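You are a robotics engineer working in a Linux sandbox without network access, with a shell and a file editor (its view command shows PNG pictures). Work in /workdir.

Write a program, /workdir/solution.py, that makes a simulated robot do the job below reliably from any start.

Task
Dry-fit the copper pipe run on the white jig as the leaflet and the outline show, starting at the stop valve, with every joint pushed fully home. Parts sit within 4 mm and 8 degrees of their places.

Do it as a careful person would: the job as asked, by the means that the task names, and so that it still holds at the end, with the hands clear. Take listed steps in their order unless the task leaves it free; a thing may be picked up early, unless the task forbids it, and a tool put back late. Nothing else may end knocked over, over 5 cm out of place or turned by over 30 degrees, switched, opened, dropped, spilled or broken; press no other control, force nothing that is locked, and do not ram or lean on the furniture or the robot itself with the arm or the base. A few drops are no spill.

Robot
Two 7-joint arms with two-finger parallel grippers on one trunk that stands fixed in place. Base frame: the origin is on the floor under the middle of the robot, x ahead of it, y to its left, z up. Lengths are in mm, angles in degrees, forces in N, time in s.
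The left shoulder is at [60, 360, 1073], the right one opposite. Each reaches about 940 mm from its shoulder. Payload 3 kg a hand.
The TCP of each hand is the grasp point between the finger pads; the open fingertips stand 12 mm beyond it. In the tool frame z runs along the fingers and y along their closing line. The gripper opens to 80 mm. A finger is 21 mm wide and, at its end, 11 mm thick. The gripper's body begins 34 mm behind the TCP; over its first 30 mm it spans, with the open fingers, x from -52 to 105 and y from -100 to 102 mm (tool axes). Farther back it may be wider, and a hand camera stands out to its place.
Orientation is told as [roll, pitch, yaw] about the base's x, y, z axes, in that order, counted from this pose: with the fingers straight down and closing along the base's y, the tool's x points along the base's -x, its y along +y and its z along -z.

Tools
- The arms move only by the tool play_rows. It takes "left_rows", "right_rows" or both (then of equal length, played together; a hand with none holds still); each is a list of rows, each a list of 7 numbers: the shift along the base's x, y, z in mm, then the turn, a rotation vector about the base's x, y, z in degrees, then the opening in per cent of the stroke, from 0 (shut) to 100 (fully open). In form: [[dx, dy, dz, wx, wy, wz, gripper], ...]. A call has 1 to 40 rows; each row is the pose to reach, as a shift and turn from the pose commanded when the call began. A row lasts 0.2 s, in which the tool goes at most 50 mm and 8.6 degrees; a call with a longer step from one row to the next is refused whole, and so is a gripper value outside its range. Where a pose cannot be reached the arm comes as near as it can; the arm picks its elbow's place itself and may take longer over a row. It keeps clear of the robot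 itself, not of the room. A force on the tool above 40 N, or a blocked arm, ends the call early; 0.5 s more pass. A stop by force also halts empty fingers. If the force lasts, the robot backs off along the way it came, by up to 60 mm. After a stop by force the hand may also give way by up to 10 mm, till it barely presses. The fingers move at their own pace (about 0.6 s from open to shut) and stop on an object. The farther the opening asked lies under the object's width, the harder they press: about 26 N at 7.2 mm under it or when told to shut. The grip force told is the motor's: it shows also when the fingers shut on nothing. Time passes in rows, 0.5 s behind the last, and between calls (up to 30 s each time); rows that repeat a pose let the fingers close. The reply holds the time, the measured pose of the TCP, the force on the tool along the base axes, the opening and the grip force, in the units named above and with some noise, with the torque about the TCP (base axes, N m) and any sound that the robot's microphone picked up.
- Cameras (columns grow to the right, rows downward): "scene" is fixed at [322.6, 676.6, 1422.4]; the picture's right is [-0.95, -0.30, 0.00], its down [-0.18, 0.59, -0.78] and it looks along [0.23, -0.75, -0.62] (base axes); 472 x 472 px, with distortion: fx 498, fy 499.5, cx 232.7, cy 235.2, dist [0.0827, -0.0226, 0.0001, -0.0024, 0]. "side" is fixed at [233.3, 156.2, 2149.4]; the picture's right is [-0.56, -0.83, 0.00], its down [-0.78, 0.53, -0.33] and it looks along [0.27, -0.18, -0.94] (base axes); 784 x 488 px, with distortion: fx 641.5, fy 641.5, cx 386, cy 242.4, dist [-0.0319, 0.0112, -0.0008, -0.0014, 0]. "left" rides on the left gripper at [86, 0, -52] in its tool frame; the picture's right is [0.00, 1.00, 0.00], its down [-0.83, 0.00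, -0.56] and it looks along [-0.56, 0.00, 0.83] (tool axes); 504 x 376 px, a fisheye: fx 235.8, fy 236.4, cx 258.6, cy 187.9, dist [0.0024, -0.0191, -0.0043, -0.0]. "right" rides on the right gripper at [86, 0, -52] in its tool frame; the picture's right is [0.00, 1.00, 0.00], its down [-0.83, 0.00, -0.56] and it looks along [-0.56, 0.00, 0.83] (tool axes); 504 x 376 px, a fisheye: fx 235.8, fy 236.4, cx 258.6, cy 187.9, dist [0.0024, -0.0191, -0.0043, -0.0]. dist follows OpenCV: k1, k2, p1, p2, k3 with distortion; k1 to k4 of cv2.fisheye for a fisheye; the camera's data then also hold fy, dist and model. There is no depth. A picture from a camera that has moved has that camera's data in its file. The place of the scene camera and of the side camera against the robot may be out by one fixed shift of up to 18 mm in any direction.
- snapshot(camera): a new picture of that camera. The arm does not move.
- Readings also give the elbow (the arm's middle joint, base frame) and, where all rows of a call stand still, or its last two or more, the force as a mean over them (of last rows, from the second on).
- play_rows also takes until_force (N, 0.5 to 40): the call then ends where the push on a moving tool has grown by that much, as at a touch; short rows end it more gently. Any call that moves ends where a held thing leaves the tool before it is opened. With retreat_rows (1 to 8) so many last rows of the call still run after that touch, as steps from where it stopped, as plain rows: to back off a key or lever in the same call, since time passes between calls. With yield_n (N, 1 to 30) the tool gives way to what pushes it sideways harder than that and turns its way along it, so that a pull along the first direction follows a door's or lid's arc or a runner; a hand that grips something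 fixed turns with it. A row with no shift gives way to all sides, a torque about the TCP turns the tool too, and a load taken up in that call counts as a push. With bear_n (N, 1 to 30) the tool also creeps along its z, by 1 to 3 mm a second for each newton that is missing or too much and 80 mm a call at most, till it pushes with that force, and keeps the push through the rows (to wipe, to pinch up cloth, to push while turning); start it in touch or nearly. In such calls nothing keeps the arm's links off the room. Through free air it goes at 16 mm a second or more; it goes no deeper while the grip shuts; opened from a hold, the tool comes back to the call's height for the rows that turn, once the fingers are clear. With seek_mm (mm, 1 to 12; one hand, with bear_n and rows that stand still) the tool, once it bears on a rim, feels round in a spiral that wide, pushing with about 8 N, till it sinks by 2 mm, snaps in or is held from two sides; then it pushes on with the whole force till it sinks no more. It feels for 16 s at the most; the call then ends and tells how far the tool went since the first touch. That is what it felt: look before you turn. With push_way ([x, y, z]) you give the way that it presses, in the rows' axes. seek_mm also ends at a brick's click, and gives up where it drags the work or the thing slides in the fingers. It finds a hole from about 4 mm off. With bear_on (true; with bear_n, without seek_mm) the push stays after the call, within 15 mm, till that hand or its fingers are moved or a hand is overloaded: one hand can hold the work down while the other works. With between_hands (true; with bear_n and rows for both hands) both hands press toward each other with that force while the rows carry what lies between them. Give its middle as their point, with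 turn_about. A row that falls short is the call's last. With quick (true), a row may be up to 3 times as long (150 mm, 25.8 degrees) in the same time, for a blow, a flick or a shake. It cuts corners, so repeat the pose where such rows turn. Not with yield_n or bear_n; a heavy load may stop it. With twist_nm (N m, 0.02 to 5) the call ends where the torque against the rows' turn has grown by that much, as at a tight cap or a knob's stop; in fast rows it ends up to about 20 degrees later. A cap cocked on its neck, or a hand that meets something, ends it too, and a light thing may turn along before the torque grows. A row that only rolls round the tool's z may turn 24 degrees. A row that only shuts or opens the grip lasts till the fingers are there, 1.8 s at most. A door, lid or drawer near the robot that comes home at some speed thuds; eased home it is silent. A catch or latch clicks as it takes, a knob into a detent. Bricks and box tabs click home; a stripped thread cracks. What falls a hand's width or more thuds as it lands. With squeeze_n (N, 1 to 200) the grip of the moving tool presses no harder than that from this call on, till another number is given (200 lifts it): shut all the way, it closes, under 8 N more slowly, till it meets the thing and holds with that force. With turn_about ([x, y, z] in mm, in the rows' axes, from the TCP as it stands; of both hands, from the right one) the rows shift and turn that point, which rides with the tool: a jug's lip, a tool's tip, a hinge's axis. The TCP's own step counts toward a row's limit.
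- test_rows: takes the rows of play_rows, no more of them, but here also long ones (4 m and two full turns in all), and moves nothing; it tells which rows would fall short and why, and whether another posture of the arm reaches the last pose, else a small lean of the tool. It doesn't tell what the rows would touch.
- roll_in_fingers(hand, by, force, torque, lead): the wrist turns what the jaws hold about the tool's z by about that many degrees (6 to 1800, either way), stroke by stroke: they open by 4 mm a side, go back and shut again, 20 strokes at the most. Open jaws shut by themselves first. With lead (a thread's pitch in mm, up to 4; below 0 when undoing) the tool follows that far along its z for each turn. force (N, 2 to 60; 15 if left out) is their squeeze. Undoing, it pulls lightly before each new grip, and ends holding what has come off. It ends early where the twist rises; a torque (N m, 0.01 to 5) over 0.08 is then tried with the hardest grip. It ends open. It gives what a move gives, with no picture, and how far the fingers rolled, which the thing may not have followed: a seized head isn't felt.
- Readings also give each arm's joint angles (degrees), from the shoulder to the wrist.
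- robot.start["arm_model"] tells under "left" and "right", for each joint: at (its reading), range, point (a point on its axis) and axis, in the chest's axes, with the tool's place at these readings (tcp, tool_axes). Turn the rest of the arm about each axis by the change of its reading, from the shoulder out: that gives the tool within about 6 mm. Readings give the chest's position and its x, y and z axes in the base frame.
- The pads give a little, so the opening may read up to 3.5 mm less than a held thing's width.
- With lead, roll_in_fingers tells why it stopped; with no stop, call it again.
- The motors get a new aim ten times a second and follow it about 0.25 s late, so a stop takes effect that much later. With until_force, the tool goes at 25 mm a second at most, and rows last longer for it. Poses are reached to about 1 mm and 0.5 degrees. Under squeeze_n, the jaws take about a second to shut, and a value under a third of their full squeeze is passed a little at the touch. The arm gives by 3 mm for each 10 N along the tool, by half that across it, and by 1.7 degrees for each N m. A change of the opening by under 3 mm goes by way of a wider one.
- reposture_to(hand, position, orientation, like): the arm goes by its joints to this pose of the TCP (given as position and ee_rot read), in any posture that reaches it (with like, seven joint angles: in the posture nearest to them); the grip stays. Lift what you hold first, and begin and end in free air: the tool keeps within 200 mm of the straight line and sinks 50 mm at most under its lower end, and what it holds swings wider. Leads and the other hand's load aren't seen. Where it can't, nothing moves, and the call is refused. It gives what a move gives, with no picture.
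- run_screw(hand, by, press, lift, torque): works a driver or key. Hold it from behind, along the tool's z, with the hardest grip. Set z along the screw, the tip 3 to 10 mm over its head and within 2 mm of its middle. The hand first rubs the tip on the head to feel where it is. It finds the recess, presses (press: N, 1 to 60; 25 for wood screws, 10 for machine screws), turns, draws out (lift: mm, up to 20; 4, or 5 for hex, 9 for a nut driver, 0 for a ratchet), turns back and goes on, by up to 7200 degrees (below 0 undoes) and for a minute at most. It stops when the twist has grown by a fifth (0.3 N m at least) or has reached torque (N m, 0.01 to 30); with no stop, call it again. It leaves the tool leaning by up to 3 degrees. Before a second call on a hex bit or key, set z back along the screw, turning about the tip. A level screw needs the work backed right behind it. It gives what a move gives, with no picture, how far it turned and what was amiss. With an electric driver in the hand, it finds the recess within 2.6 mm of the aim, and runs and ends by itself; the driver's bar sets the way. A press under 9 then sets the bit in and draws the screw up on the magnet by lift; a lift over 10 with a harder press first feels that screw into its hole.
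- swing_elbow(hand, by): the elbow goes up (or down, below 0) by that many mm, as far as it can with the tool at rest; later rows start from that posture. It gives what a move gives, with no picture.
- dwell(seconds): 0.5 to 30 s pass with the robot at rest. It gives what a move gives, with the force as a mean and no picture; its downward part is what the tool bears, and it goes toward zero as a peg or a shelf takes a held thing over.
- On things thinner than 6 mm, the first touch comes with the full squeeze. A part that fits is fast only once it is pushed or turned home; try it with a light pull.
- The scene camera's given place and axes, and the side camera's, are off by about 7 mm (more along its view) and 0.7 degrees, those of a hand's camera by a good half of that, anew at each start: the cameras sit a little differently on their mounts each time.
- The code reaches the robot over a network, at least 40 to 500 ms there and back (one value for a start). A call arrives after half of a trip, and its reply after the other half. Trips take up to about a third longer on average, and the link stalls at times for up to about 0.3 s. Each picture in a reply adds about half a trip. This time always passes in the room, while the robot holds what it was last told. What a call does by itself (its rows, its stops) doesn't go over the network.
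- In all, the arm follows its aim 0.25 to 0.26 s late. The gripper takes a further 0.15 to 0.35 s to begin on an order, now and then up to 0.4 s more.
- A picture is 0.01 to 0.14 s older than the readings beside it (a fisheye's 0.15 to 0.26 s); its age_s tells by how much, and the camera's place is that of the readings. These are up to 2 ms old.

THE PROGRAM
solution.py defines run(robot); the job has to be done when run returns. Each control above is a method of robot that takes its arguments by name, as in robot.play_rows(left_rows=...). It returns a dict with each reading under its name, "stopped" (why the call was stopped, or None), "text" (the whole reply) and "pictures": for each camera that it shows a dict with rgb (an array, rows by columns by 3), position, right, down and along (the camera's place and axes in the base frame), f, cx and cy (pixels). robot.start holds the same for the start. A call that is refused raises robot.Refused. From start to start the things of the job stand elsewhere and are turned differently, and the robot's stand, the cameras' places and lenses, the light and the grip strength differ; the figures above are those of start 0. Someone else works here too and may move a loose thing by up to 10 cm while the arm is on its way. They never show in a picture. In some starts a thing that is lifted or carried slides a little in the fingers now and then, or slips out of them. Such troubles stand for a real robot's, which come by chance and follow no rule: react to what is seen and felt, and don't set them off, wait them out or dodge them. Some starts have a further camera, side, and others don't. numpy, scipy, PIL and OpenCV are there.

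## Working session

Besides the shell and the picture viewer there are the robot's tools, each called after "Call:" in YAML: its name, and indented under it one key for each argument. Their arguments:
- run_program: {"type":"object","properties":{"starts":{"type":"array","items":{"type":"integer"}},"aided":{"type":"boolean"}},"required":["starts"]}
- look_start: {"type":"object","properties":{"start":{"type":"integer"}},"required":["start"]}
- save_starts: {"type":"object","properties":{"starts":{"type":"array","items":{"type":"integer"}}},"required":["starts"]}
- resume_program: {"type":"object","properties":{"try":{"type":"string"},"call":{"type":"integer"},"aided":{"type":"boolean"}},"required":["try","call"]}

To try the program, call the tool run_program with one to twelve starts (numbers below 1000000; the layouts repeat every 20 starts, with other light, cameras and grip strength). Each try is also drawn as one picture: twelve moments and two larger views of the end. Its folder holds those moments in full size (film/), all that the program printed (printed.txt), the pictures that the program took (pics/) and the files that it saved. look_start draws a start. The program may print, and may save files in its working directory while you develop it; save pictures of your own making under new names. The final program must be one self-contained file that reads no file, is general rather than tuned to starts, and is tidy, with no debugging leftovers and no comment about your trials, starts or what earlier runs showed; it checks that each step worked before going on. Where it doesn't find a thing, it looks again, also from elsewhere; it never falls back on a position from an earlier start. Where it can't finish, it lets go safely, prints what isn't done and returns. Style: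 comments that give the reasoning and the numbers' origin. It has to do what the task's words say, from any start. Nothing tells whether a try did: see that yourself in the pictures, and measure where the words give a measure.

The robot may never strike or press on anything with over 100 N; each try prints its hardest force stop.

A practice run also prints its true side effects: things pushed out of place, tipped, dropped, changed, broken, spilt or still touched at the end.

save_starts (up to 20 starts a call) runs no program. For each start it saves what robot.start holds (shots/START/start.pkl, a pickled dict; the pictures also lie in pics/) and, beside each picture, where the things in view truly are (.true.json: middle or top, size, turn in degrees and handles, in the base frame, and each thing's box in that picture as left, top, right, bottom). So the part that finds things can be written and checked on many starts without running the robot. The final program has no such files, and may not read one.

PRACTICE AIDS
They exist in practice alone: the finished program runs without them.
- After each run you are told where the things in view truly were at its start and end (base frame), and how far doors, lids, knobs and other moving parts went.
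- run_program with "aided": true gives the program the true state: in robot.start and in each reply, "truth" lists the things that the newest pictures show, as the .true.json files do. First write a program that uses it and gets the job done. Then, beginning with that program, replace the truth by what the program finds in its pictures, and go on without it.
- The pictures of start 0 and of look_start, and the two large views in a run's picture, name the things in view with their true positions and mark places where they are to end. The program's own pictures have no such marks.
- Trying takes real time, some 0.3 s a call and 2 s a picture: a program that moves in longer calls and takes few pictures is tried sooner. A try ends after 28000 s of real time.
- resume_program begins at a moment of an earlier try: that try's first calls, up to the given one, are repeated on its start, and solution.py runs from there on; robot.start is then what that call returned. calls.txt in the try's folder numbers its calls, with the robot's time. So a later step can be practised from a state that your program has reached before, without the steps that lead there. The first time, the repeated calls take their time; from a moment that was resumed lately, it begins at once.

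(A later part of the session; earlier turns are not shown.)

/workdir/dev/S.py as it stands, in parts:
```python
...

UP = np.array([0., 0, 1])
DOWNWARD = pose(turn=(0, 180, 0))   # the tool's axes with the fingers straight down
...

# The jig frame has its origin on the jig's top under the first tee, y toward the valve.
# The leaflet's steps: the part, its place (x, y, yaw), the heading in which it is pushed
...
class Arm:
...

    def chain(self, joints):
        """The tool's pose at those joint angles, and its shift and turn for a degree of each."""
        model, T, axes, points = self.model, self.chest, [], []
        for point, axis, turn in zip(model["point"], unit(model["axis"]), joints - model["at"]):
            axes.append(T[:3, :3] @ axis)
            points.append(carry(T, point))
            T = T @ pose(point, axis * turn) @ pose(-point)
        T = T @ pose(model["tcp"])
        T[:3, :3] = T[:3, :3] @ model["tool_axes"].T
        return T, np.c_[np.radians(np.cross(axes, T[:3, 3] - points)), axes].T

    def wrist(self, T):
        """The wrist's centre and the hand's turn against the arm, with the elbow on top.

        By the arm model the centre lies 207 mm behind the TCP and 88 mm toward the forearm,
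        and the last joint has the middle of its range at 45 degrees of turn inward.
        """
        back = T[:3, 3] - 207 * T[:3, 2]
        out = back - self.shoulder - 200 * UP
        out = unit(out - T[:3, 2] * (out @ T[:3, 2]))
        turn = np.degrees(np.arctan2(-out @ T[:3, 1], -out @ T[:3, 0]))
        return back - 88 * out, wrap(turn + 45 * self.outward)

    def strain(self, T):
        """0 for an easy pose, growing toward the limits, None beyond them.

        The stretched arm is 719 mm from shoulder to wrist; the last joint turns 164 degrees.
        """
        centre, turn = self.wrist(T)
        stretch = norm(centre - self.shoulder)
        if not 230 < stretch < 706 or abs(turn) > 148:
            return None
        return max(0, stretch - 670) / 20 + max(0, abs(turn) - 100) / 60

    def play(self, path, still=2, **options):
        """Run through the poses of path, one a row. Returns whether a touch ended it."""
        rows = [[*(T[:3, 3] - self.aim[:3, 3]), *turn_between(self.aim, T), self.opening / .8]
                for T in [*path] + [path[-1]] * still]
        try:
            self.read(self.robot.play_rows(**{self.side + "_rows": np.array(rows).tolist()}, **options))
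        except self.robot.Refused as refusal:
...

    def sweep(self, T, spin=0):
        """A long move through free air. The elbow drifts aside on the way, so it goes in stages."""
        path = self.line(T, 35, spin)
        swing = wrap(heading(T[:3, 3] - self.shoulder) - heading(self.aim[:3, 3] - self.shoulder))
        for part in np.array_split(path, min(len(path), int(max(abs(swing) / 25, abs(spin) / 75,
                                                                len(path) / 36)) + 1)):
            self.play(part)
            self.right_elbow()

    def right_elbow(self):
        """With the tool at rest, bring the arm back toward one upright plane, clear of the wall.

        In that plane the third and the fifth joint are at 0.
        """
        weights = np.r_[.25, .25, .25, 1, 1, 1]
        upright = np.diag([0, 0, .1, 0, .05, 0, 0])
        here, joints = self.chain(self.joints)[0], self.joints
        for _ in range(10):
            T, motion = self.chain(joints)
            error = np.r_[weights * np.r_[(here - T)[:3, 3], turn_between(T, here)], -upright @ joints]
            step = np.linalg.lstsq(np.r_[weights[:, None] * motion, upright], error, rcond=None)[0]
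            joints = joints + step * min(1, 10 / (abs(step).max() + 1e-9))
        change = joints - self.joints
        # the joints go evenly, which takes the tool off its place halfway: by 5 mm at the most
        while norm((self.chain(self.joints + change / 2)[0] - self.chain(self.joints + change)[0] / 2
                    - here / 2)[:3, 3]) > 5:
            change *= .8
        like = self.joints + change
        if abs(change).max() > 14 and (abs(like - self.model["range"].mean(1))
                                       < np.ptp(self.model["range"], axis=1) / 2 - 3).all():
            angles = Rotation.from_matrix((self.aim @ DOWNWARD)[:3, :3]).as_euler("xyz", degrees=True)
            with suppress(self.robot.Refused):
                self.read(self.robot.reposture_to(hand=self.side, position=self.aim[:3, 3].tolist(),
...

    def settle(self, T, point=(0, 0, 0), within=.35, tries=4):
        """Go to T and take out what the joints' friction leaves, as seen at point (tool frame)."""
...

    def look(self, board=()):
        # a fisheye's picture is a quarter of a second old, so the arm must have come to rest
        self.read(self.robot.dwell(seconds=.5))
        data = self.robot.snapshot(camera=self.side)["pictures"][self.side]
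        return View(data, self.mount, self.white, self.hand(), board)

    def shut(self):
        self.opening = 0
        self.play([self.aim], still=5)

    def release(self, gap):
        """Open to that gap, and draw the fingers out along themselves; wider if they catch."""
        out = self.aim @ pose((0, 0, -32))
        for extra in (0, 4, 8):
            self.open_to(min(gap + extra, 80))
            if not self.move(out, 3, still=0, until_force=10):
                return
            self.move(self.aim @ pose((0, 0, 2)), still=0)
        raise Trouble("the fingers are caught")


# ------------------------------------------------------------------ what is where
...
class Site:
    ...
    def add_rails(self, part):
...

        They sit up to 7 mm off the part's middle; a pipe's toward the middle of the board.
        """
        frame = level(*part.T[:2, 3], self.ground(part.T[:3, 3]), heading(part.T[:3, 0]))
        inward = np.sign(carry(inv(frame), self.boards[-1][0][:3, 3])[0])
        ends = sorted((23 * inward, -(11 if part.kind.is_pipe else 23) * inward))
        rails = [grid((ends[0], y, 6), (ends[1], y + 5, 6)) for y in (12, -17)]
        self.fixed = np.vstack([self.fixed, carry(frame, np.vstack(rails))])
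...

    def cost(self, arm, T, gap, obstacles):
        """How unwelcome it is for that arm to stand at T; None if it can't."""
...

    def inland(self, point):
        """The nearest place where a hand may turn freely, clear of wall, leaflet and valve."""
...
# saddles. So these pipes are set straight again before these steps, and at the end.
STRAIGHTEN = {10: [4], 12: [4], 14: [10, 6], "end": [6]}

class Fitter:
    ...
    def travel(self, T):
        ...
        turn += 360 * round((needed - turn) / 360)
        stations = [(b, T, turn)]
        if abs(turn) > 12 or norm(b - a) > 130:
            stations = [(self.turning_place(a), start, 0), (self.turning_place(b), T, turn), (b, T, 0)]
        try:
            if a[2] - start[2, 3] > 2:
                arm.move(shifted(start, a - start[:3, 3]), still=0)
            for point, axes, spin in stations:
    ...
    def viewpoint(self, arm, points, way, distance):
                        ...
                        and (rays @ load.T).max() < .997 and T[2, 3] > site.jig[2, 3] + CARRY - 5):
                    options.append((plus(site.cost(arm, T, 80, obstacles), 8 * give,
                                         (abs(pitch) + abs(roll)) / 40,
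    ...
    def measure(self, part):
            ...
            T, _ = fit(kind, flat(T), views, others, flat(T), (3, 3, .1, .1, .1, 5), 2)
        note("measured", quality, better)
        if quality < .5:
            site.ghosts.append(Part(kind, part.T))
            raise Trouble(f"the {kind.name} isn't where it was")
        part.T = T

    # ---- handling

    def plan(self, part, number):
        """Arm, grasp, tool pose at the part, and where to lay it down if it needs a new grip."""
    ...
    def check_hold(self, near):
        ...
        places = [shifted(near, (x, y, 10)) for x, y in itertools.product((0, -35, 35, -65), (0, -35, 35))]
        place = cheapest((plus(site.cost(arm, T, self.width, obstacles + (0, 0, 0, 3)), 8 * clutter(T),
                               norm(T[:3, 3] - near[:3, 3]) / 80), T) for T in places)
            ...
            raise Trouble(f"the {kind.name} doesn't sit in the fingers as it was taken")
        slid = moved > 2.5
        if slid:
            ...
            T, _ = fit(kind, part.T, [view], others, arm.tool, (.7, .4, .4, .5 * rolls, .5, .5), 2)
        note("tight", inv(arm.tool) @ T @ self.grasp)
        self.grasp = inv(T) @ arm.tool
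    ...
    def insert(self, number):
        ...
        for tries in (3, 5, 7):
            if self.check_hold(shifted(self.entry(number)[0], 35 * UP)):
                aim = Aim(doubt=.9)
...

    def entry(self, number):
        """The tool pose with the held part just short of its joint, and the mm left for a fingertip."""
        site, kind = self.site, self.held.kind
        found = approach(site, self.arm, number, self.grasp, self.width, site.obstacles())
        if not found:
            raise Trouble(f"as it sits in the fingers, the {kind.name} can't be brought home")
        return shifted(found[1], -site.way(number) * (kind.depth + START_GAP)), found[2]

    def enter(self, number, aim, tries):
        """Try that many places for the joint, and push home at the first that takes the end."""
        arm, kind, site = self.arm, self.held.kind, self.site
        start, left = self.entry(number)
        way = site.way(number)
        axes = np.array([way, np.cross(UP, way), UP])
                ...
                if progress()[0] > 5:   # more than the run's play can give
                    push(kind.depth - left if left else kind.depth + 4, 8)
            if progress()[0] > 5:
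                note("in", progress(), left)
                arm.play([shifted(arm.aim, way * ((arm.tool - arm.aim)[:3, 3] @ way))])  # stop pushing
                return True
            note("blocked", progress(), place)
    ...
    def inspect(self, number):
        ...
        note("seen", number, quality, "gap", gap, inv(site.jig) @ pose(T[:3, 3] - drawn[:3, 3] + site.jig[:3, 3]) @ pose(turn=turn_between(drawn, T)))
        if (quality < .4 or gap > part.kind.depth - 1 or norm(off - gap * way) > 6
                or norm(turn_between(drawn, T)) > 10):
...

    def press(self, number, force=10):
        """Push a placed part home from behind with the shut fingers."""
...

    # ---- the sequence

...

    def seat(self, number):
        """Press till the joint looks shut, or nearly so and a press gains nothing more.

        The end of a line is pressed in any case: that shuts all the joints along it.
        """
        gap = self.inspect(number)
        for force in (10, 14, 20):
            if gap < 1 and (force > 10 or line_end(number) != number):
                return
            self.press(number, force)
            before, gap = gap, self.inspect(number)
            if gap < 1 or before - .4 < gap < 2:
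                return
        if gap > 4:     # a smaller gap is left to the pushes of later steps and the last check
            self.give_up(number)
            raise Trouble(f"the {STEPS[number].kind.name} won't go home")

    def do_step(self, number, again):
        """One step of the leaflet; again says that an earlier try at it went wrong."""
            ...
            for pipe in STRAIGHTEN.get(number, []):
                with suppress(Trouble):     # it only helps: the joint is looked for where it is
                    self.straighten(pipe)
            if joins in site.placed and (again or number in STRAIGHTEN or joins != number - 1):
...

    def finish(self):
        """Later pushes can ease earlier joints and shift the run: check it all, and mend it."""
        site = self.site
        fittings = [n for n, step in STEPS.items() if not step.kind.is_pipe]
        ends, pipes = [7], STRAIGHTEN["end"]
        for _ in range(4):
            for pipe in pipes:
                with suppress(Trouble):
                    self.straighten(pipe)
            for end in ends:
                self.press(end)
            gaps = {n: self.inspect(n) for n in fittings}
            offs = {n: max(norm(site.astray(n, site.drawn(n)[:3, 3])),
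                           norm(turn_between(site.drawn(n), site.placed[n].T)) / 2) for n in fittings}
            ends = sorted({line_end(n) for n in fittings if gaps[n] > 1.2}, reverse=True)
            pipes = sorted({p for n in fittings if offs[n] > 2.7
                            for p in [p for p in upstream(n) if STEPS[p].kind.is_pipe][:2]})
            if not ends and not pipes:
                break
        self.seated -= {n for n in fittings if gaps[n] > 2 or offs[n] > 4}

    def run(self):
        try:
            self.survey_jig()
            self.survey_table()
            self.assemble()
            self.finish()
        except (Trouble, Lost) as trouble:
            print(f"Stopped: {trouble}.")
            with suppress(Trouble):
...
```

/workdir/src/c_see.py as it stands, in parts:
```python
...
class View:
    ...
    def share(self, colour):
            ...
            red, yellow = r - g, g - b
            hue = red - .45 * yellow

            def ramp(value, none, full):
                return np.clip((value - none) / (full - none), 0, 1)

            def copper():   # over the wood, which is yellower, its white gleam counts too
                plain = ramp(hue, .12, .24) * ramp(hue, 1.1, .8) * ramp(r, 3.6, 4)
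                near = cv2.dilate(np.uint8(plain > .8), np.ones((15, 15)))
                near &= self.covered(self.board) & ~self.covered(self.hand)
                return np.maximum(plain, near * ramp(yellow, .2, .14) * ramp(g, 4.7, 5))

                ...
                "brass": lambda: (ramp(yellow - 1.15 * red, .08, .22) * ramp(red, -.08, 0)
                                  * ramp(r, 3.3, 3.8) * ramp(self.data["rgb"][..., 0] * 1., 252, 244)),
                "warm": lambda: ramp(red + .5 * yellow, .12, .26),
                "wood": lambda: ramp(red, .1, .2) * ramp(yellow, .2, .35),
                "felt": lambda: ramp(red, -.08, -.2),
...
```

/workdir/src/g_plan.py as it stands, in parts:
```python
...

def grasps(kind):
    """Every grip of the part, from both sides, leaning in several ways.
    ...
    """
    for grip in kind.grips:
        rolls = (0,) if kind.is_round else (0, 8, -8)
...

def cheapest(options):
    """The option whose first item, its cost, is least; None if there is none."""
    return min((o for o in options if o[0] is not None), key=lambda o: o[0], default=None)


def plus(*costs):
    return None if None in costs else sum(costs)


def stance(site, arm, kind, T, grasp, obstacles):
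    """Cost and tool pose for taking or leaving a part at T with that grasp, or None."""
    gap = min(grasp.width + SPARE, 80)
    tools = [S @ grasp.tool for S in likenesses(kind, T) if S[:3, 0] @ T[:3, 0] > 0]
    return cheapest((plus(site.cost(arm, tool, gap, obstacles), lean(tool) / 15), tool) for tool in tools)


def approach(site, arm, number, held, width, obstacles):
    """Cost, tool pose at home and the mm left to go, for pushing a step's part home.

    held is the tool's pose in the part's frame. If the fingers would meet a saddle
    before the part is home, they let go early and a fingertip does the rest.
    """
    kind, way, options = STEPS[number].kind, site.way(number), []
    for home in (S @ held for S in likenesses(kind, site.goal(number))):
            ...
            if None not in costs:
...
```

```bash
cd /workdir; cp -r src src_bak2; python - <<'E'
from ed import *
between('e_arm','    def chain(self, joints):','    def play(self','''    def chain(self, joints):
        """At those joint angles: the tool's pose, its motion for a degree of each, the elbow."""
        model, T, axes, points = self.model, self.chest, [], []
        for point, axis, turn in zip(model["point"], unit(model["axis"]), joints - model["at"]):
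            axes.append(T[:3, :3] @ axis)
            points.append(carry(T, point))
            T = T @ pose(point, axis * turn) @ pose(-point)
        T = T @ pose(model["tcp"])
        T[:3, :3] = T[:3, :3] @ model["tool_axes"].T
        return T, np.c_[np.radians(np.cross(axes, T[:3, 3] - points)), axes].T, points[3]

    def follow(self, joints, T):
        """The joints at the nearby pose T. The robot gets there by turning them least."""
        for _ in range(3):
            S, motion, _ = self.chain(joints)
            error = np.r_[(T - S)[:3, 3], turn_between(S, T)]
            joints = joints + motion.T @ np.linalg.solve(motion @ motion.T + .002 * np.eye(6), error)
        return joints

    def slouch(self, joints):
        """How far a posture is from a good one.

        Good is the arm in one upright plane (third and fifth joint at 0) and no joint near its
        end. But the elbow's housing is 220 mm wide and a wall may stand close by the shoulder,
        so the elbow is to keep 45 mm inward of that.
        """
        low, high = self.model["range"].T
        cramped = np.maximum(12 - np.minimum(joints - low, high - joints), 0)
        out = max(0, self.outward * (self.chain(joints)[2] - self.shoulder)[1] + 45)
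        return norm([joints[2] / 12, joints[4] / 20, out / 8, *cramped / 2])

    def wrist(self, T):
        """The wrist's centre and the hand's turn against the arm, in a good posture.

        By the arm model the centre lies 207 mm behind the TCP and 88 mm toward the forearm,
        and the last joint has the middle of its range at 45 degrees of turn inward.
        """
        back = T[:3, 3] - 207 * T[:3, 2]
        out = back - self.shoulder - 200 * UP
        out = unit(out - T[:3, 2] * (out @ T[:3, 2]))
        turn = np.degrees(np.arctan2(-out @ T[:3, 1], -out @ T[:3, 0]))
        return back - 88 * out, wrap(turn + 45 * self.outward)

    def strain(self, T, slack=0):
        """0 for an easy pose, growing toward the limits, None beyond them.

        Upper arm and forearm are 327 and 393 mm long; the last joint turns 164 degrees. With
        the hand in line with the forearm, the wrist has to flail for small turns.
        """
        centre, turn = self.wrist(T)
        reach = centre - self.shoulder
        stretch = norm(reach)
        if not 230 < stretch < 706 + 4 * slack or abs(turn) > 145 + 4 * slack:
            return None
        # the forearm's axis points 12 degrees below the line from elbow to wrist
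        forearm = np.degrees(np.arccos(-reach[2] / stretch)
                             - np.arccos((393 ** 2 - 327 ** 2 + stretch ** 2) / (786 * stretch))) - 12
        bend = forearm - np.degrees(np.arctan2(T[:2, 2] @ unit(reach[:2]), -T[2, 2]))
        return max(0, stretch - 670) / 20 + max(0, abs(turn) - 100) / 60 + max(0, 18 - bend) / 8

''')
between('e_arm','    def sweep(self, T','    def settle(','''    def sweep(self, T, spin=0):
        """A long move through free air. It halts to right the elbow before that drifts far."""
        path = self.line(T, 35, spin)
        while path:
            joints, count, least = self.joints, 0, self.slouch(self.joints)
            while count < min(len(path), 36) and (now := self.slouch(joints)) < max(least + 1, 4):
                joints, count, least = self.follow(joints, path[count]), count + 1, min(least, now)
            self.play(path[:count])
            path = path[count:]
            self.right_elbow()

    def right_elbow(self):
        """With the tool at rest, swing the elbow to where the arm slouches least."""
        here, options = self.chain(self.joints)[0], [(self.slouch(self.joints) - .6, [])]
        for sense in (1, -1):
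            trail, way = [self.joints], None
            for _ in range(21):
                free = np.linalg.svd(self.chain(trail[-1])[1])[2][-1]    # it doesn't move the tool
                way = sense * free if way is None else np.sign(free @ way) * free
                trail = [*trail, self.follow(trail[-1] + 4 * way, here)]
                options.append((self.slouch(trail[-1]) + .02 * len(trail), trail[1:]))
        angles = Rotation.from_matrix((self.aim @ DOWNWARD)[:3, :3]).as_euler("xyz", degrees=True)
        # The joints go evenly to their aim. Over 7 of those steps the tool strays by under 5 mm.
        for like in cheapest(options)[1][::-7][::-1]:
            try:
                self.read(self.robot.reposture_to(hand=self.side, position=self.aim[:3, 3].tolist(),
                                                  orientation=angles.tolist(), like=like.tolist()))
            except self.robot.Refused:
                return
            self.check_arrival()

''')
between('e_arm','    def look(self, board','    def release(','''    def look(self, board=()):
        # a fisheye's picture is a quarter of a second old, so the arm must have come to rest
        self.read(self.robot.dwell(seconds=.5))
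        shots = []
        # The exposure flickers from picture to picture, and clipped red spoils the hues.
        while len(shots) < 3 and all(clipped > .015 for clipped, _ in shots):
            data = self.robot.snapshot(camera=self.side)["pictures"][self.side]
            shots.append((np.mean((data["rgb"][..., 0] > 252) & (data["rgb"][..., 2] < 170)), data))
        return View(cheapest(shots)[1], self.mount, self.white, self.hand(), board)

    def shut(self):
        """Slowly first, as fingers at full speed would kick loose parts out of their joints."""
        self.opening = 0
        self.play([self.aim], still=7, squeeze_n=7)
        self.play([self.aim], still=2, squeeze_n=200)

    def relax(self, way):
        """Stop pushing that way, without moving."""
        self.play([shifted(self.aim, way * ((self.tool - self.aim)[:3, 3] @ way))])

''')
between('g_plan','def cheapest(','def stance(','')
rep('a_head','''UP = np.array''','''def cheapest(options):
    """The option whose first item, its cost, is least; None if there is none."""
    return min((o for o in options if o[0] is not None), key=lambda o: o[0], default=None)


def plus(*costs):
    return None if None in costs else sum(costs)


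UP = np.array''')
rep('c_see','''                return np.maximum(plain, near * ramp(yellow, .2, .14) * ramp(g, 4.7, 5))''','''                return np.minimum(plain + near * ramp(yellow, .22, .14) * ramp(g, 4.7, 5), 1)''')
rep('c_see','''            hue = red - .45 * yellow

            def ramp(value, none, full):
                return np.clip((value - none) / (full - none), 0, 1)
''','''            hue = red - .45 * yellow

            def ramp(value, none, full):
                return np.clip((value - none) / (full - none), 0, 1)

            clipped = ramp(np.float32(self.data["rgb"][..., 0]), 240, 250)
''')
rep('c_see',''' * ramp(self.data["rgb"][..., 0] * 1., 252, 244)),''',''' * (1 - clipped)),''')
rep('c_see','''ramp(red, .1, .2) * ramp(yellow, .2, .35),''','''np.maximum(ramp(red, .1, .2), clipped) * ramp(yellow, .14, .26),''')
between('f_site','    def cost(self','    def inland(','''    def cost(self, arm, T, gaps, obstacles, slack=0):
        """How unwelcome it is for that arm to stand at T, with the fingers at each of the gaps.

        None if it can't. slack is how many mm of the margins may be used up.
        """
        strain = arm.strain(T, slack)
        # the wrist's housing and the forearm's end reach about 100 mm from the wrist's centre
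        if strain is None or any((arm.wrist(T)[0] - p) @ n < 110 - 4 * slack for p, n in self.walls):
            return None
        room = np.inf
        for gap in gaps:
            room = min(room, self.clearance(T, min(gap, 80), obstacles) + slack)
            if room < 0:
                return None
        missed = sum(norm(T[:3, 3] - M[:3, 3]) < near and norm(turn_between(T, M)) < 15
                     for M, near in self.misses)
        return strain + .5 / (1 + room) + 2 * missed

''')
rep('f_site','rails = [grid((ends[0], y, 6), (ends[1], y + 5, 6))','rails = [grid((ends[0], y, 7), (ends[1], y + 5, 7))')
rep('f_site','''They sit up to 7 mm off the part's middle; a pipe's toward the middle of the board.
''','''They sit up to 7 mm off the part's middle; a pipe's toward the middle of the board.
        One mm more in height covers the calibration's error.
''')
rep('g_plan','def grasps(kind):','def grasps(kind, more=()):')
rep('g_plan','for grip in kind.grips:','for grip in [*kind.grips, *more]:')
between('g_plan','def stance(','\x00','') if False else None
s=open('src/g_plan.py').read(); s=s[:s.index('def stance(')]+'''def stance(site, arm, kind, T, grasp, obstacles):
    """Cost and tool pose for taking or leaving a part at T with that grasp, or None."""
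    gaps = grasp.width + SPARE, grasp.width
    tools = [S @ grasp.tool for S in likenesses(kind, T) if S[:3, 0] @ T[:3, 0] > 0]
    return cheapest((plus(site.cost(arm, tool, gaps, obstacles), lean(tool) / 15), tool) for tool in tools)


def approach(site, arm, number, held, width, obstacles, slack=0):
    """Cost and tool pose at home for pushing a step's part all the way in, or None.

    held is the tool's pose in the part's frame.
    """
    kind, way, options = STEPS[number].kind, site.way(number), []
    for home in (S @ held for S in likenesses(kind, site.goal(number))):
        cost = 0
        for back, gaps in ((0, (width, width + 7)), (kind.depth + START_GAP + 1, [width]),
                           (kind.depth / 2, [width])):
            here = site.cost(arm, shifted(home, -way * back), gaps, obstacles, slack)
            if here is None:
                break
            cost = max(cost, here)
        else:
            options.append((cost + lean(home) / 10, home))
    return cheapest(options)


'''; open('src/g_plan.py','w').write(s)
rep('h_job','site.cost(arm, T, 80, obstacles)','site.cost(arm, T, [self.width if self.held else 80], obstacles)')
rep('h_job','site.cost(arm, T, self.width, obstacles + (0, 0, 0, 3))','site.cost(arm, T, [self.width], obstacles + (0, 0, 0, 3))')
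rep('h_job','self.entry(number)[0], 35','self.entry(number), 35')
between('h_job','    def entry(self','    def enter(','''    def entry(self, number):
        """The tool pose with the held part just short of its joint."""
        site, kind = self.site, self.held.kind
        found = approach(site, self.arm, number, self.grasp, self.width, site.obstacles(), slack=1.5)
        if not found:
            raise Trouble(f"as it sits in the fingers, the {kind.name} can't be brought home")
        return shifted(found[1], -site.way(number) * (kind.depth + START_GAP))

''')
rep('h_job','start, left = self.entry(number)\n        way = site.way(number)','start, way = self.entry(number), site.way(number)')
rep('h_job','push(kind.depth - left if left else kind.depth + 4, 8)','push(kind.depth + 4, 8)')
rep('h_job','''                note("in", progress(), left)
                arm.play([shifted(arm.aim, way * ((arm.tool - arm.aim)[:3, 3] @ way))])  # stop pushing
''','''                note("in", progress())
                arm.relax(way)
''')
rep('h_job','''        if (quality < .4 or gap > part.kind.depth - 1 or norm''','''        if (quality < .4 or not -4.5 < gap < part.kind.depth - 1 or norm''')
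between('h_job','    def press(self','    # ---- the sequence','''    def adjust(self, number, push=0):
        """Grip a placed part, which brings it back onto the outline, and push it on by up to so far."""
        site, part, way = self.site, self.site.placed[number], self.site.way(number)
        kind, obstacles, drawn = part.kind, site.obstacles(but=part), site.drawn(number)
        T = shifted(drawn, way * (site.astray(number, drawn[:3, 3]) @ way))
        ahead = way * np.clip((drawn - T)[:3, 3] @ way, 0, push)
        # between its sockets, a pipe can be gripped anywhere
        more = [Grip(x, 0, 90, 22) for x in np.arange(31 - kind.nose, kind.nose - 30, 3) if kind.is_pipe]
        best = None
        for grasp, arm in itertools.product(sorted(grasps(kind, more), key=lambda g: g.cost), self.arms):
            if best and best[0] < grasp.cost + 1.5:
                break
            if not grasp.covers and (take := stance(site, arm, kind, T, grasp, obstacles, slack=.8)):
                cost = plus(grasp.cost, take[0], 3 * (arm is not self.arm),
                            abs(wrap(tool_yaw(take[1]) - tool_yaw(arm.aim))) / 180,
                            site.cost(arm, shifted(take[1], ahead), [grasp.width], obstacles, .8))
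                best = cheapest([best or [None], (cost, arm, grasp.width, take[1])])
        if not best:
            raise Trouble(f"the fingers don't get round the {kind.name}")
        _, arm, width, tool = best
        self.use(arm)
        arm.opening = width + SPARE
        self.travel(tool @ pose((0, 0, -45)))
        self.grip(tool, width, kind.name)
        if push:
            arm.feel(way * push, 10)
            arm.relax(way)
        part.T = shifted(T, way * ((arm.tool - tool)[:3, 3] @ way))
        arm.release(width + 7)

''')
rep('g_plan','def stance(site, arm, kind, T, grasp, obstacles):','def stance(site, arm, kind, T, grasp, obstacles, slack=0):')
rep('g_plan','''    return cheapest((plus(site.cost(arm, tool, gaps, obstacles), lean(tool) / 15), tool) for tool in tools)''','''    return cheapest((plus(site.cost(arm, tool, gaps, obstacles, slack), lean(tool) / 15), tool)
                    for tool in tools)''')
between('h_job','    def seat(self','    def do_step(','''    def seat(self, number):
        """Push till the joint looks shut, or nearly so and a push gains nothing more."""
        gap = self.inspect(number)
        for _ in range(3):
            if gap < 1:
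                return
            self.adjust(number, gap + 3)
            before, gap = gap, self.inspect(number)
            if before - .4 < gap < 2:
                return
        if gap > 4:     # a smaller gap is left to the pushes of later steps and the last check
            self.give_up(number)
            raise Trouble(f"the {STEPS[number].kind.name} won't go home")

''')
rep('h_job','''                with suppress(Trouble):     # it only helps: the joint is looked for where it is
                    self.straighten(pipe)''','''                with suppress(Trouble):     # it only helps: the joint is looked for where it is
                    self.adjust(pipe)''')
rep('h_job','STRAIGHTEN = {10: [4], 12: [4], 14: [10, 6], "end": [6]}','STRAIGHTEN = {10: [4], 12: [4], 14: [10, 6], "end": [6, 4]}')
between('h_job','    def finish(self','    def run(self','''    def finish(self):
        """Later pushes can ease earlier joints and shift the run: check it all, and mend it.

        A line is pushed only a little farther than its gaps add up to, or it would shove the
        line that it comes from aside again.
        """
        site, fittings = self.site, [n for n, step in STEPS.items() if not step.kind.is_pipe]
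        jobs, gaps = dict.fromkeys(STRAIGHTEN["end"], 0), dict.fromkeys(fittings, np.inf)
        for _ in range(7):
            for number, push in jobs.items():
                with suppress(Trouble):     # the look that follows tells what is left to do
                    self.adjust(number, push)
            jobs, slack = {}, Counter()
            for n in fittings:
                with suppress(Trouble):
                    gaps[n] = np.inf
                    gaps[n] = self.inspect(n) if n in site.placed else np.inf
                if gaps[n] == np.inf:
                    continue
                if abs(site.astray(n, site.drawn(n)[:3, 3]) @ np.cross(UP, site.way(n))) > 1.8:
                    jobs[next(p for p in upstream(n) if STEPS[p].kind.is_pipe)] = 0
                if gaps[n] > .8:
                    slack[line_end(n)] += gaps[n]
            jobs.update({end: gap + 1.2 for end, gap in slack.items() if end in site.placed})
            if not jobs and max(gaps.values()) < np.inf:
                break
        self.seated -= {n for n in fittings if gaps[n] > 2 or norm(site.astray(n, site.drawn(n)[:3, 3])) > 4}

''')
between('h_job','        stations = [(b, T, turn)]','        try:\n            if a[2]','''        stations = [(b, T, turn)]
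        if abs(turn) > 12 or norm(b - a) > 130:
            # a load stays level on the way; an empty hand turns upright
            first, last = (S if self.held else tool_pose(a, tool_yaw(S)) for S in (start, T))
            stations = [(self.turning_place(a), first, 0), (self.turning_place(b), last, turn), (b, T, 0)]
''')
# measure: rivals
rep('h_job','''        note("measured", quality, better)
''','''        note("measured", quality, better)
        # From afar, a gleam can hide a pipe's end or a tee's third socket.
        for other, move in lookalikes(kind):
            S, better = fit(other, T @ move, views, others, T, lying(other, 1), 4)
            if better > max(quality, .5):
                part.kind, part.T, quality = other, S, better
        if part.kind is not kind:
            raise Trouble(f"what looked like a {kind.name} is a {part.kind.name}")
''')
rep('b_parts','''# The jig frame has its origin''','''
def lookalikes(kind):
    """The kinds that one of this kind may really be, each with its pose in this one's frame."""
    if kind.is_pipe:
        return [(other, pose((end * (other.nose - kind.nose), 0, 0)))
                for other in (SHORT, MEDIUM, LONG) for end in (1, -1) if other is not kind]
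    return [(TEE, level(0, 0, 0, yaw)) for yaw in (0, -90) if kind is ELBOW]


# The jig frame has its origin''')
between('h_job','        slid = moved > 2.5','        note("tight"','''        close, fair = fit(kind, part.T, [view], others, arm.tool, (.7, .4, .4, .5 * rolls, .5, .5), 2)
        slid = moved > 2.5 and quality > fair + .08
        note("fair", fair)
        if slid:
            print(f"The {kind.name} has slid by {moved:.0f} mm in the fingers.")
        T = fit(kind, T, [view], others, arm.tool, spread, 2)[0] if slid else close
''')
rep('z_dbg',"_wrap('straighten', lambda s, r, n: [n, s.arm.side])","_wrap('adjust', lambda s, r, *a: [*a, s.arm.side, s.arm.tool @ DOWNWARD])")
rep('z_dbg',"    if self.joints is not j: say(","    if self.joints is not j and DEBUG.get('elbow'): say(")
E
./mk.sh; python dev/t1.py 021_start{3,8} 016_start{3,0}; python - <<'E'
import sys; sys.path.insert(0,'dev')
from t1 import *
for k in (8,19,0): print([t for t in truth(k) if 'leaflet' in t['name'] or 'board' in t['name']])
E
```

```text
021_start3 14 med 1.3 [('short pipe', 48, 0), ('medium pipe', 47, 0)] 10 s
021_start8 15 med 1.1 [('elbow', 5, 0)] 10 s
016_start3 14 med 1.2 [('short pipe', 47, 0), ('elbow', 4, 2)] 9 s
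016_start0 15 med 1.5 [] 9 s
[{'name': 'copper kit board', 'centre': [681.0, -393.0, 750.0], 'size': [340.0, 305.0, 20.0], 'yaw': -89.0, 'tilt': 0, 'foot_top_z': [740.0, 760.0], 'box': [39, 133, 192, 263]}]
[{'name': 'copper kit board', 'centre': [704.0, -325.0, 750.0], 'size': [340.0, 305.0, 20.0], 'yaw': -93.0, 'tilt': 0, 'foot_top_z': [740.0, 760.0], 'box': [25, 149, 168, 275]}]
[{'name': 'copper kit board', 'centre': [638.0, -328.0, 750.0], 'size': [340.0, 305.0, 20.0], 'yaw': -90.0, 'tilt': 0, 'foot_top_z': [740.0, 760.0], 'box': [43, 138, 182, 254]}]
```

```bash
cd /workdir && ls && wc -l src/*.py && cat mk.sh && cat src/a_head.py src/b_parts.py
```

```text
dev
ed.py
mk.sh
pics
pr.sh
runs
shots
solution.py
src
src_bak1
src_bak2
start0
trace.txt
truth_tab.py
v
  102 src/a_head.py
  129 src/b_parts.py
  286 src/c_see.py
  172 src/d_jig.py
  234 src/e_arm.py
  144 src/f_site.py
   61 src/g_plan.py
  733 src/h_job.py
   91 src/z_dbg.py
 1952 total
#!/bin/bash
# mk.sh [debug dict | final]
cd /workdir; cat src/[a-y]_*.py > dev/S.py
if [ "$1" = final ]; then cp dev/S.py solution.py; else (cat dev/S.py; echo; echo "DEBUG = dict(${1:-})"; cat src/z_dbg.py ${2:-}) > solution.py; fi
python -c "import solution"
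"""Dry-fit the copper pipe run on the white jig, joint by joint from the stop valve.

Units are mm, degrees and N. A pose is a 4 x 4 matrix, in the base frame unless
said otherwise.
"""
import itertools
from collections import Counter, namedtuple
from contextlib import suppress

import cv2
import numpy as np
from numpy.linalg import inv, norm
from scipy.optimize import least_squares
from scipy.spatial import cKDTree
from scipy.spatial.transform import Rotation


class Trouble(Exception):
    """A step went wrong in a way that a fresh look and another try may cure."""


class Lost(Exception):
    """Something that the job needs is nowhere to be seen."""


# ------------------------------------------------------------------ geometry

def pose(xyz=(0, 0, 0), turn=(0, 0, 0)):
    """Pose from a position and a rotation vector."""
    T = np.eye(4)
    T[:3, :3] = cv2.Rodrigues(np.radians(np.array(turn, float)))[0]
    T[:3, 3] = xyz
    return T


def level(x, y, z, yaw=0):
    return pose((x, y, z), (0, 0, yaw))


def shifted(T, by):
    return pose(by) @ T


def carry(T, points):
    return np.asarray(points, float) @ T[:3, :3].T + T[:3, 3]


def turn_between(A, B):
    """Rotation vector that takes the axes of A to those of B."""
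    return Rotation.from_matrix(B[:3, :3] @ A[:3, :3].T).as_rotvec(degrees=True)


def heading(v):
    return np.degrees(np.arctan2(v[1], v[0]))


def wrap(angle):
    return (angle + 180) % 360 - 180


def unit(v):
    return v / (norm(v, axis=-1, keepdims=True) + 1e-12)


def box(low, high):
    return np.array(list(itertools.product(*zip(low, high))), float)


def lathe(profile, sides=36):
    """Vertices of a solid turned about x, from (x, radius) pairs."""
    a = np.arange(sides) * 2 * np.pi / sides
    return np.vstack([np.c_[np.full(sides, x), r * np.cos(a), r * np.sin(a)] for x, r in profile])


def skin(piece):
    """Points about 4 mm apart on the lines that join the first and last ring of a piece."""
    first, last = piece[piece[:, 0] == piece[0, 0]], piece[piece[:, 0] == piece[-1, 0]]
    count = int(abs(last[0, 0] - first[0, 0]) / 4) + 2
    return np.linspace(first, last, count).reshape(-1, 3)


def cheapest(options):
    """The option whose first item, its cost, is least; None if there is none."""
    return min((o for o in options if o[0] is not None), key=lambda o: o[0], default=None)


def plus(*costs):
    return None if None in costs else sum(costs)


UP = np.array([0., 0, 1])
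DOWNWARD = pose(turn=(0, 180, 0))   # the tool's axes with the fingers straight down


def tool_pose(xyz, yaw=0, pitch=0, roll=0):
    return level(*xyz, yaw) @ pose(turn=(0, pitch, 0)) @ pose(turn=(roll, 0, 0)) @ DOWNWARD


def tool_yaw(T):
    return wrap(heading(T[:3, 1]) - 90)


# ------------------------------------------------------------------ the parts and the jig
# All sizes here were measured in close pictures of the kit and of the printed outline.

AXIS = 14.5         # the run's axis over the jig: the fittings rest on their 29 mm beads
DEPTH = 19.7        # a pipe goes this far into a socket
QUARTER = level(0, 0, 0, 90)


def socket(mouth, radius=12.5):
    """The bead and the sleeve of a socket that opens toward +x at x = mouth."""
    bead = [(0, 12.5), (.6, 13.1), (2, 14), (3.2, 14.4), (4.2, 14.5), (5.2, 14.35), (6.4, 13.7),
            (7.7, radius)]
    return [lathe([(mouth - d, r) for d, r in bead]),
            lathe([(mouth - 7.7, radius), (mouth - 20, radius)])]


def bend():
    """The knee of an elbow, in slices, between sockets along +x and +y."""
    ring = lathe([(0, 12)]) - (0, 13, 0)
    rings = [carry(level(13, 13, 0, -a), ring) for a in np.linspace(0, 90, 7)]
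    return [np.vstack(pair) for pair in zip(rings, rings[1:])]


# A way to grip a part: the point between the pads (part frame), the heading of the
# closing line, the width there, and how much less it is liked than the best one.
# A grip that covers a mouth can only serve to move the part.
Grip = namedtuple("Grip", "x y across width cost covers", defaults=(0, False))


class Kind:
    """One sort of part: convex pieces in its own frame, which lies level when z is up.

    nose is the distance from the origin to the end that meets the joint. Lying by itself,
    the part has its origin rest over the ground, and its nose dips by dip degrees.
    """

    def __init__(self, name, colour, pieces, nose, rest, grips, depth=DEPTH, dip=0):
        self.name, self.colour, self.pieces, self.grips = name, colour, pieces, grips
        self.nose, self.rest, self.depth, self.dip = nose, rest, depth, dip
        self.is_pipe = name.endswith("pipe")
        self.is_round = name not in ("tee", "elbow")
        self.is_small = self.is_round and not self.is_pipe
        cloud = np.vstack([skin(p) for p in pieces] if self.is_pipe else pieces)
        self.cloud = cloud[np.unique(np.round(cloud / 2.5), axis=0, return_index=True)[1]]
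        self.middle = (cloud.min(0) + cloud.max(0)) / 2


def pipe(name, length):
    # Held 9 mm from its free end, the fingers pass behind the saddle all the way home.
    half = length / 2
    grips = [Grip(s * (half - 9), 0, 90, 22, 1) for s in (1, -1)]
    if length > 110:    # only a long pipe leaves room between the saddle and the socket
        grips += [Grip(s * 27, 0, 90, 22) for s in (1, -1)]
    if length < 78:     # only a short one fits between the fingers end to end
        grips.append(Grip(0, 0, 0, length, 3, True))
    return Kind(name + " pipe", "copper", [lathe([(-half, 11), (half, 11)])], half, 11, grips)


def turned(pieces, yaw):
    return [carry(level(0, 0, 0, yaw), p) for p in pieces]


SHORT, MEDIUM, LONG = pipe("short", 76), pipe("medium", 96), pipe("long", 116)
TEE = Kind("tee", "copper",
           socket(33) + turned(socket(33), 90) + turned(socket(33), 180)
           + [lathe([(-13, 12), (13, 12)])] + turned([lathe([(0, 12), (13, 12)])], 90),
           33, AXIS, [Grip(0, 29, 0, 29), Grip(29, 0, 90, 29, 1), Grip(-29, 0, 90, 29, 1)])
ELBOW = Kind("elbow", "copper", socket(33) + turned(socket(33), 90) + bend(),
             33, AXIS, [Grip(0, 29, 0, 29), Grip(29, 0, 90, 29)])
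STOP_END = Kind("stop end", "copper",
                socket(12.5) + [lathe([(-7.5, 12.5), (-10, 12.2), (-11.7, 11), (-12.5, 9)])],
                12.5, AXIS, [Grip(-2, 0, 90, 29), Grip(0, 0, 0, 25, 3, True)], dip=3)
ADAPTOR = Kind("adaptor", "brass",
               socket(21.5, 13) + [lathe([(0, 15.5), (-7.5, 15.5)], 6),
                                   lathe([(-7.5, 10.4), (-21.5, 10.4)])],
               21.5, 13.7, [Grip(-19.5, 0, 90, 21), Grip(0, 0, 0, 43, 3, True)], dip=-3)
CAP = Kind("thread cap", "red", [lathe([(9, 13), (-8, 13), (-9, 12)])],
           9, 13, [Grip(-2.5, 0, 90, 26), Grip(0, 0, 0, 18, 3, True)], depth=14)


def lookalikes(kind):
    """The kinds that one of this kind may really be, each with its pose in this one's frame."""
    if kind.is_pipe:
        return [(other, pose((end * (other.nose - kind.nose), 0, 0)))
                for other in (SHORT, MEDIUM, LONG) for end in (1, -1) if other is not kind]
    return [(TEE, level(0, 0, 0, yaw)) for yaw in (0, -90) if kind is ELBOW]


# The jig frame has its origin on the jig's top under the first tee, y toward the valve.
# The leaflet's steps: the part, its place (x, y, yaw), the heading in which it is pushed
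# home, and the step whose part it joins (step 1 is the valve, which is fixed to the jig).
Step = namedtuple("Step", "kind x y yaw push joins")
STEPS = {
    2: Step(MEDIUM, 0, 61.3, 90, 90, 1),
    3: Step(TEE, 0, 0, 90, 90, 2),
    4: Step(MEDIUM, 0, -61.3, 90, 90, 3),
    5: Step(TEE, 0, -122.6, -90, 90, 4),
    6: Step(SHORT, 0, -173.9, 90, 90, 5),
    7: Step(ELBOW, 0, -225.2, 90, 90, 6),
    8: Step(LONG, -71.3, 0, 0, 0, 3),
    9: Step(STOP_END, -122.1, 0, 0, 0, 8),
    10: Step(SHORT, 51.3, -122.6, 180, 180, 5),
    11: Step(ELBOW, 102.6, -122.6, 90, 180, 10),
    12: Step(LONG, 102.6, -51.3, -90, -90, 11),
    13: Step(STOP_END, 102.6, -.5, -90, -90, 12),
    14: Step(SHORT, -51.3, -225.2, 0, 0, 7),
    15: Step(ADAPTOR, -91.1, -225.2, 0, 0, 14),
    16: Step(CAP, -107.6, -225.2, 0, 0, 15),
}
SADDLES = [(0, 39, 90), (0, -84, 90), (0, -187, 90), (-104, 0, 0), (64, -122.6, 0),
           (102.6, -19, 90), (-64, -225.2, 0)]      # x, y and the heading of the pipe in it
PLATE = ((-167, -264), (136, 186))
VALVE = [box((-17, 90, 0), (17, 180, 32)), box((-22, 122, 0), (22, 168, 72))]  # body, wheel
TABLE_TO_JIG = 12   # the jig's thickness
TABLE_TO_KIT = 14   # the kit board's


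def upstream(number):
    """The steps that lead from that one back to the valve, nearest first."""
    joins = STEPS[number].joins
    return [joins, *upstream(joins)] if joins in STEPS else []


def line_end(number):
    """The last step of the straight line that the step's part is pushed along."""
    onward = [n for n, step in STEPS.items() if (step.joins, step.push) == (number, STEPS[number].push)]
    return line_end(onward[0]) if onward else number
```

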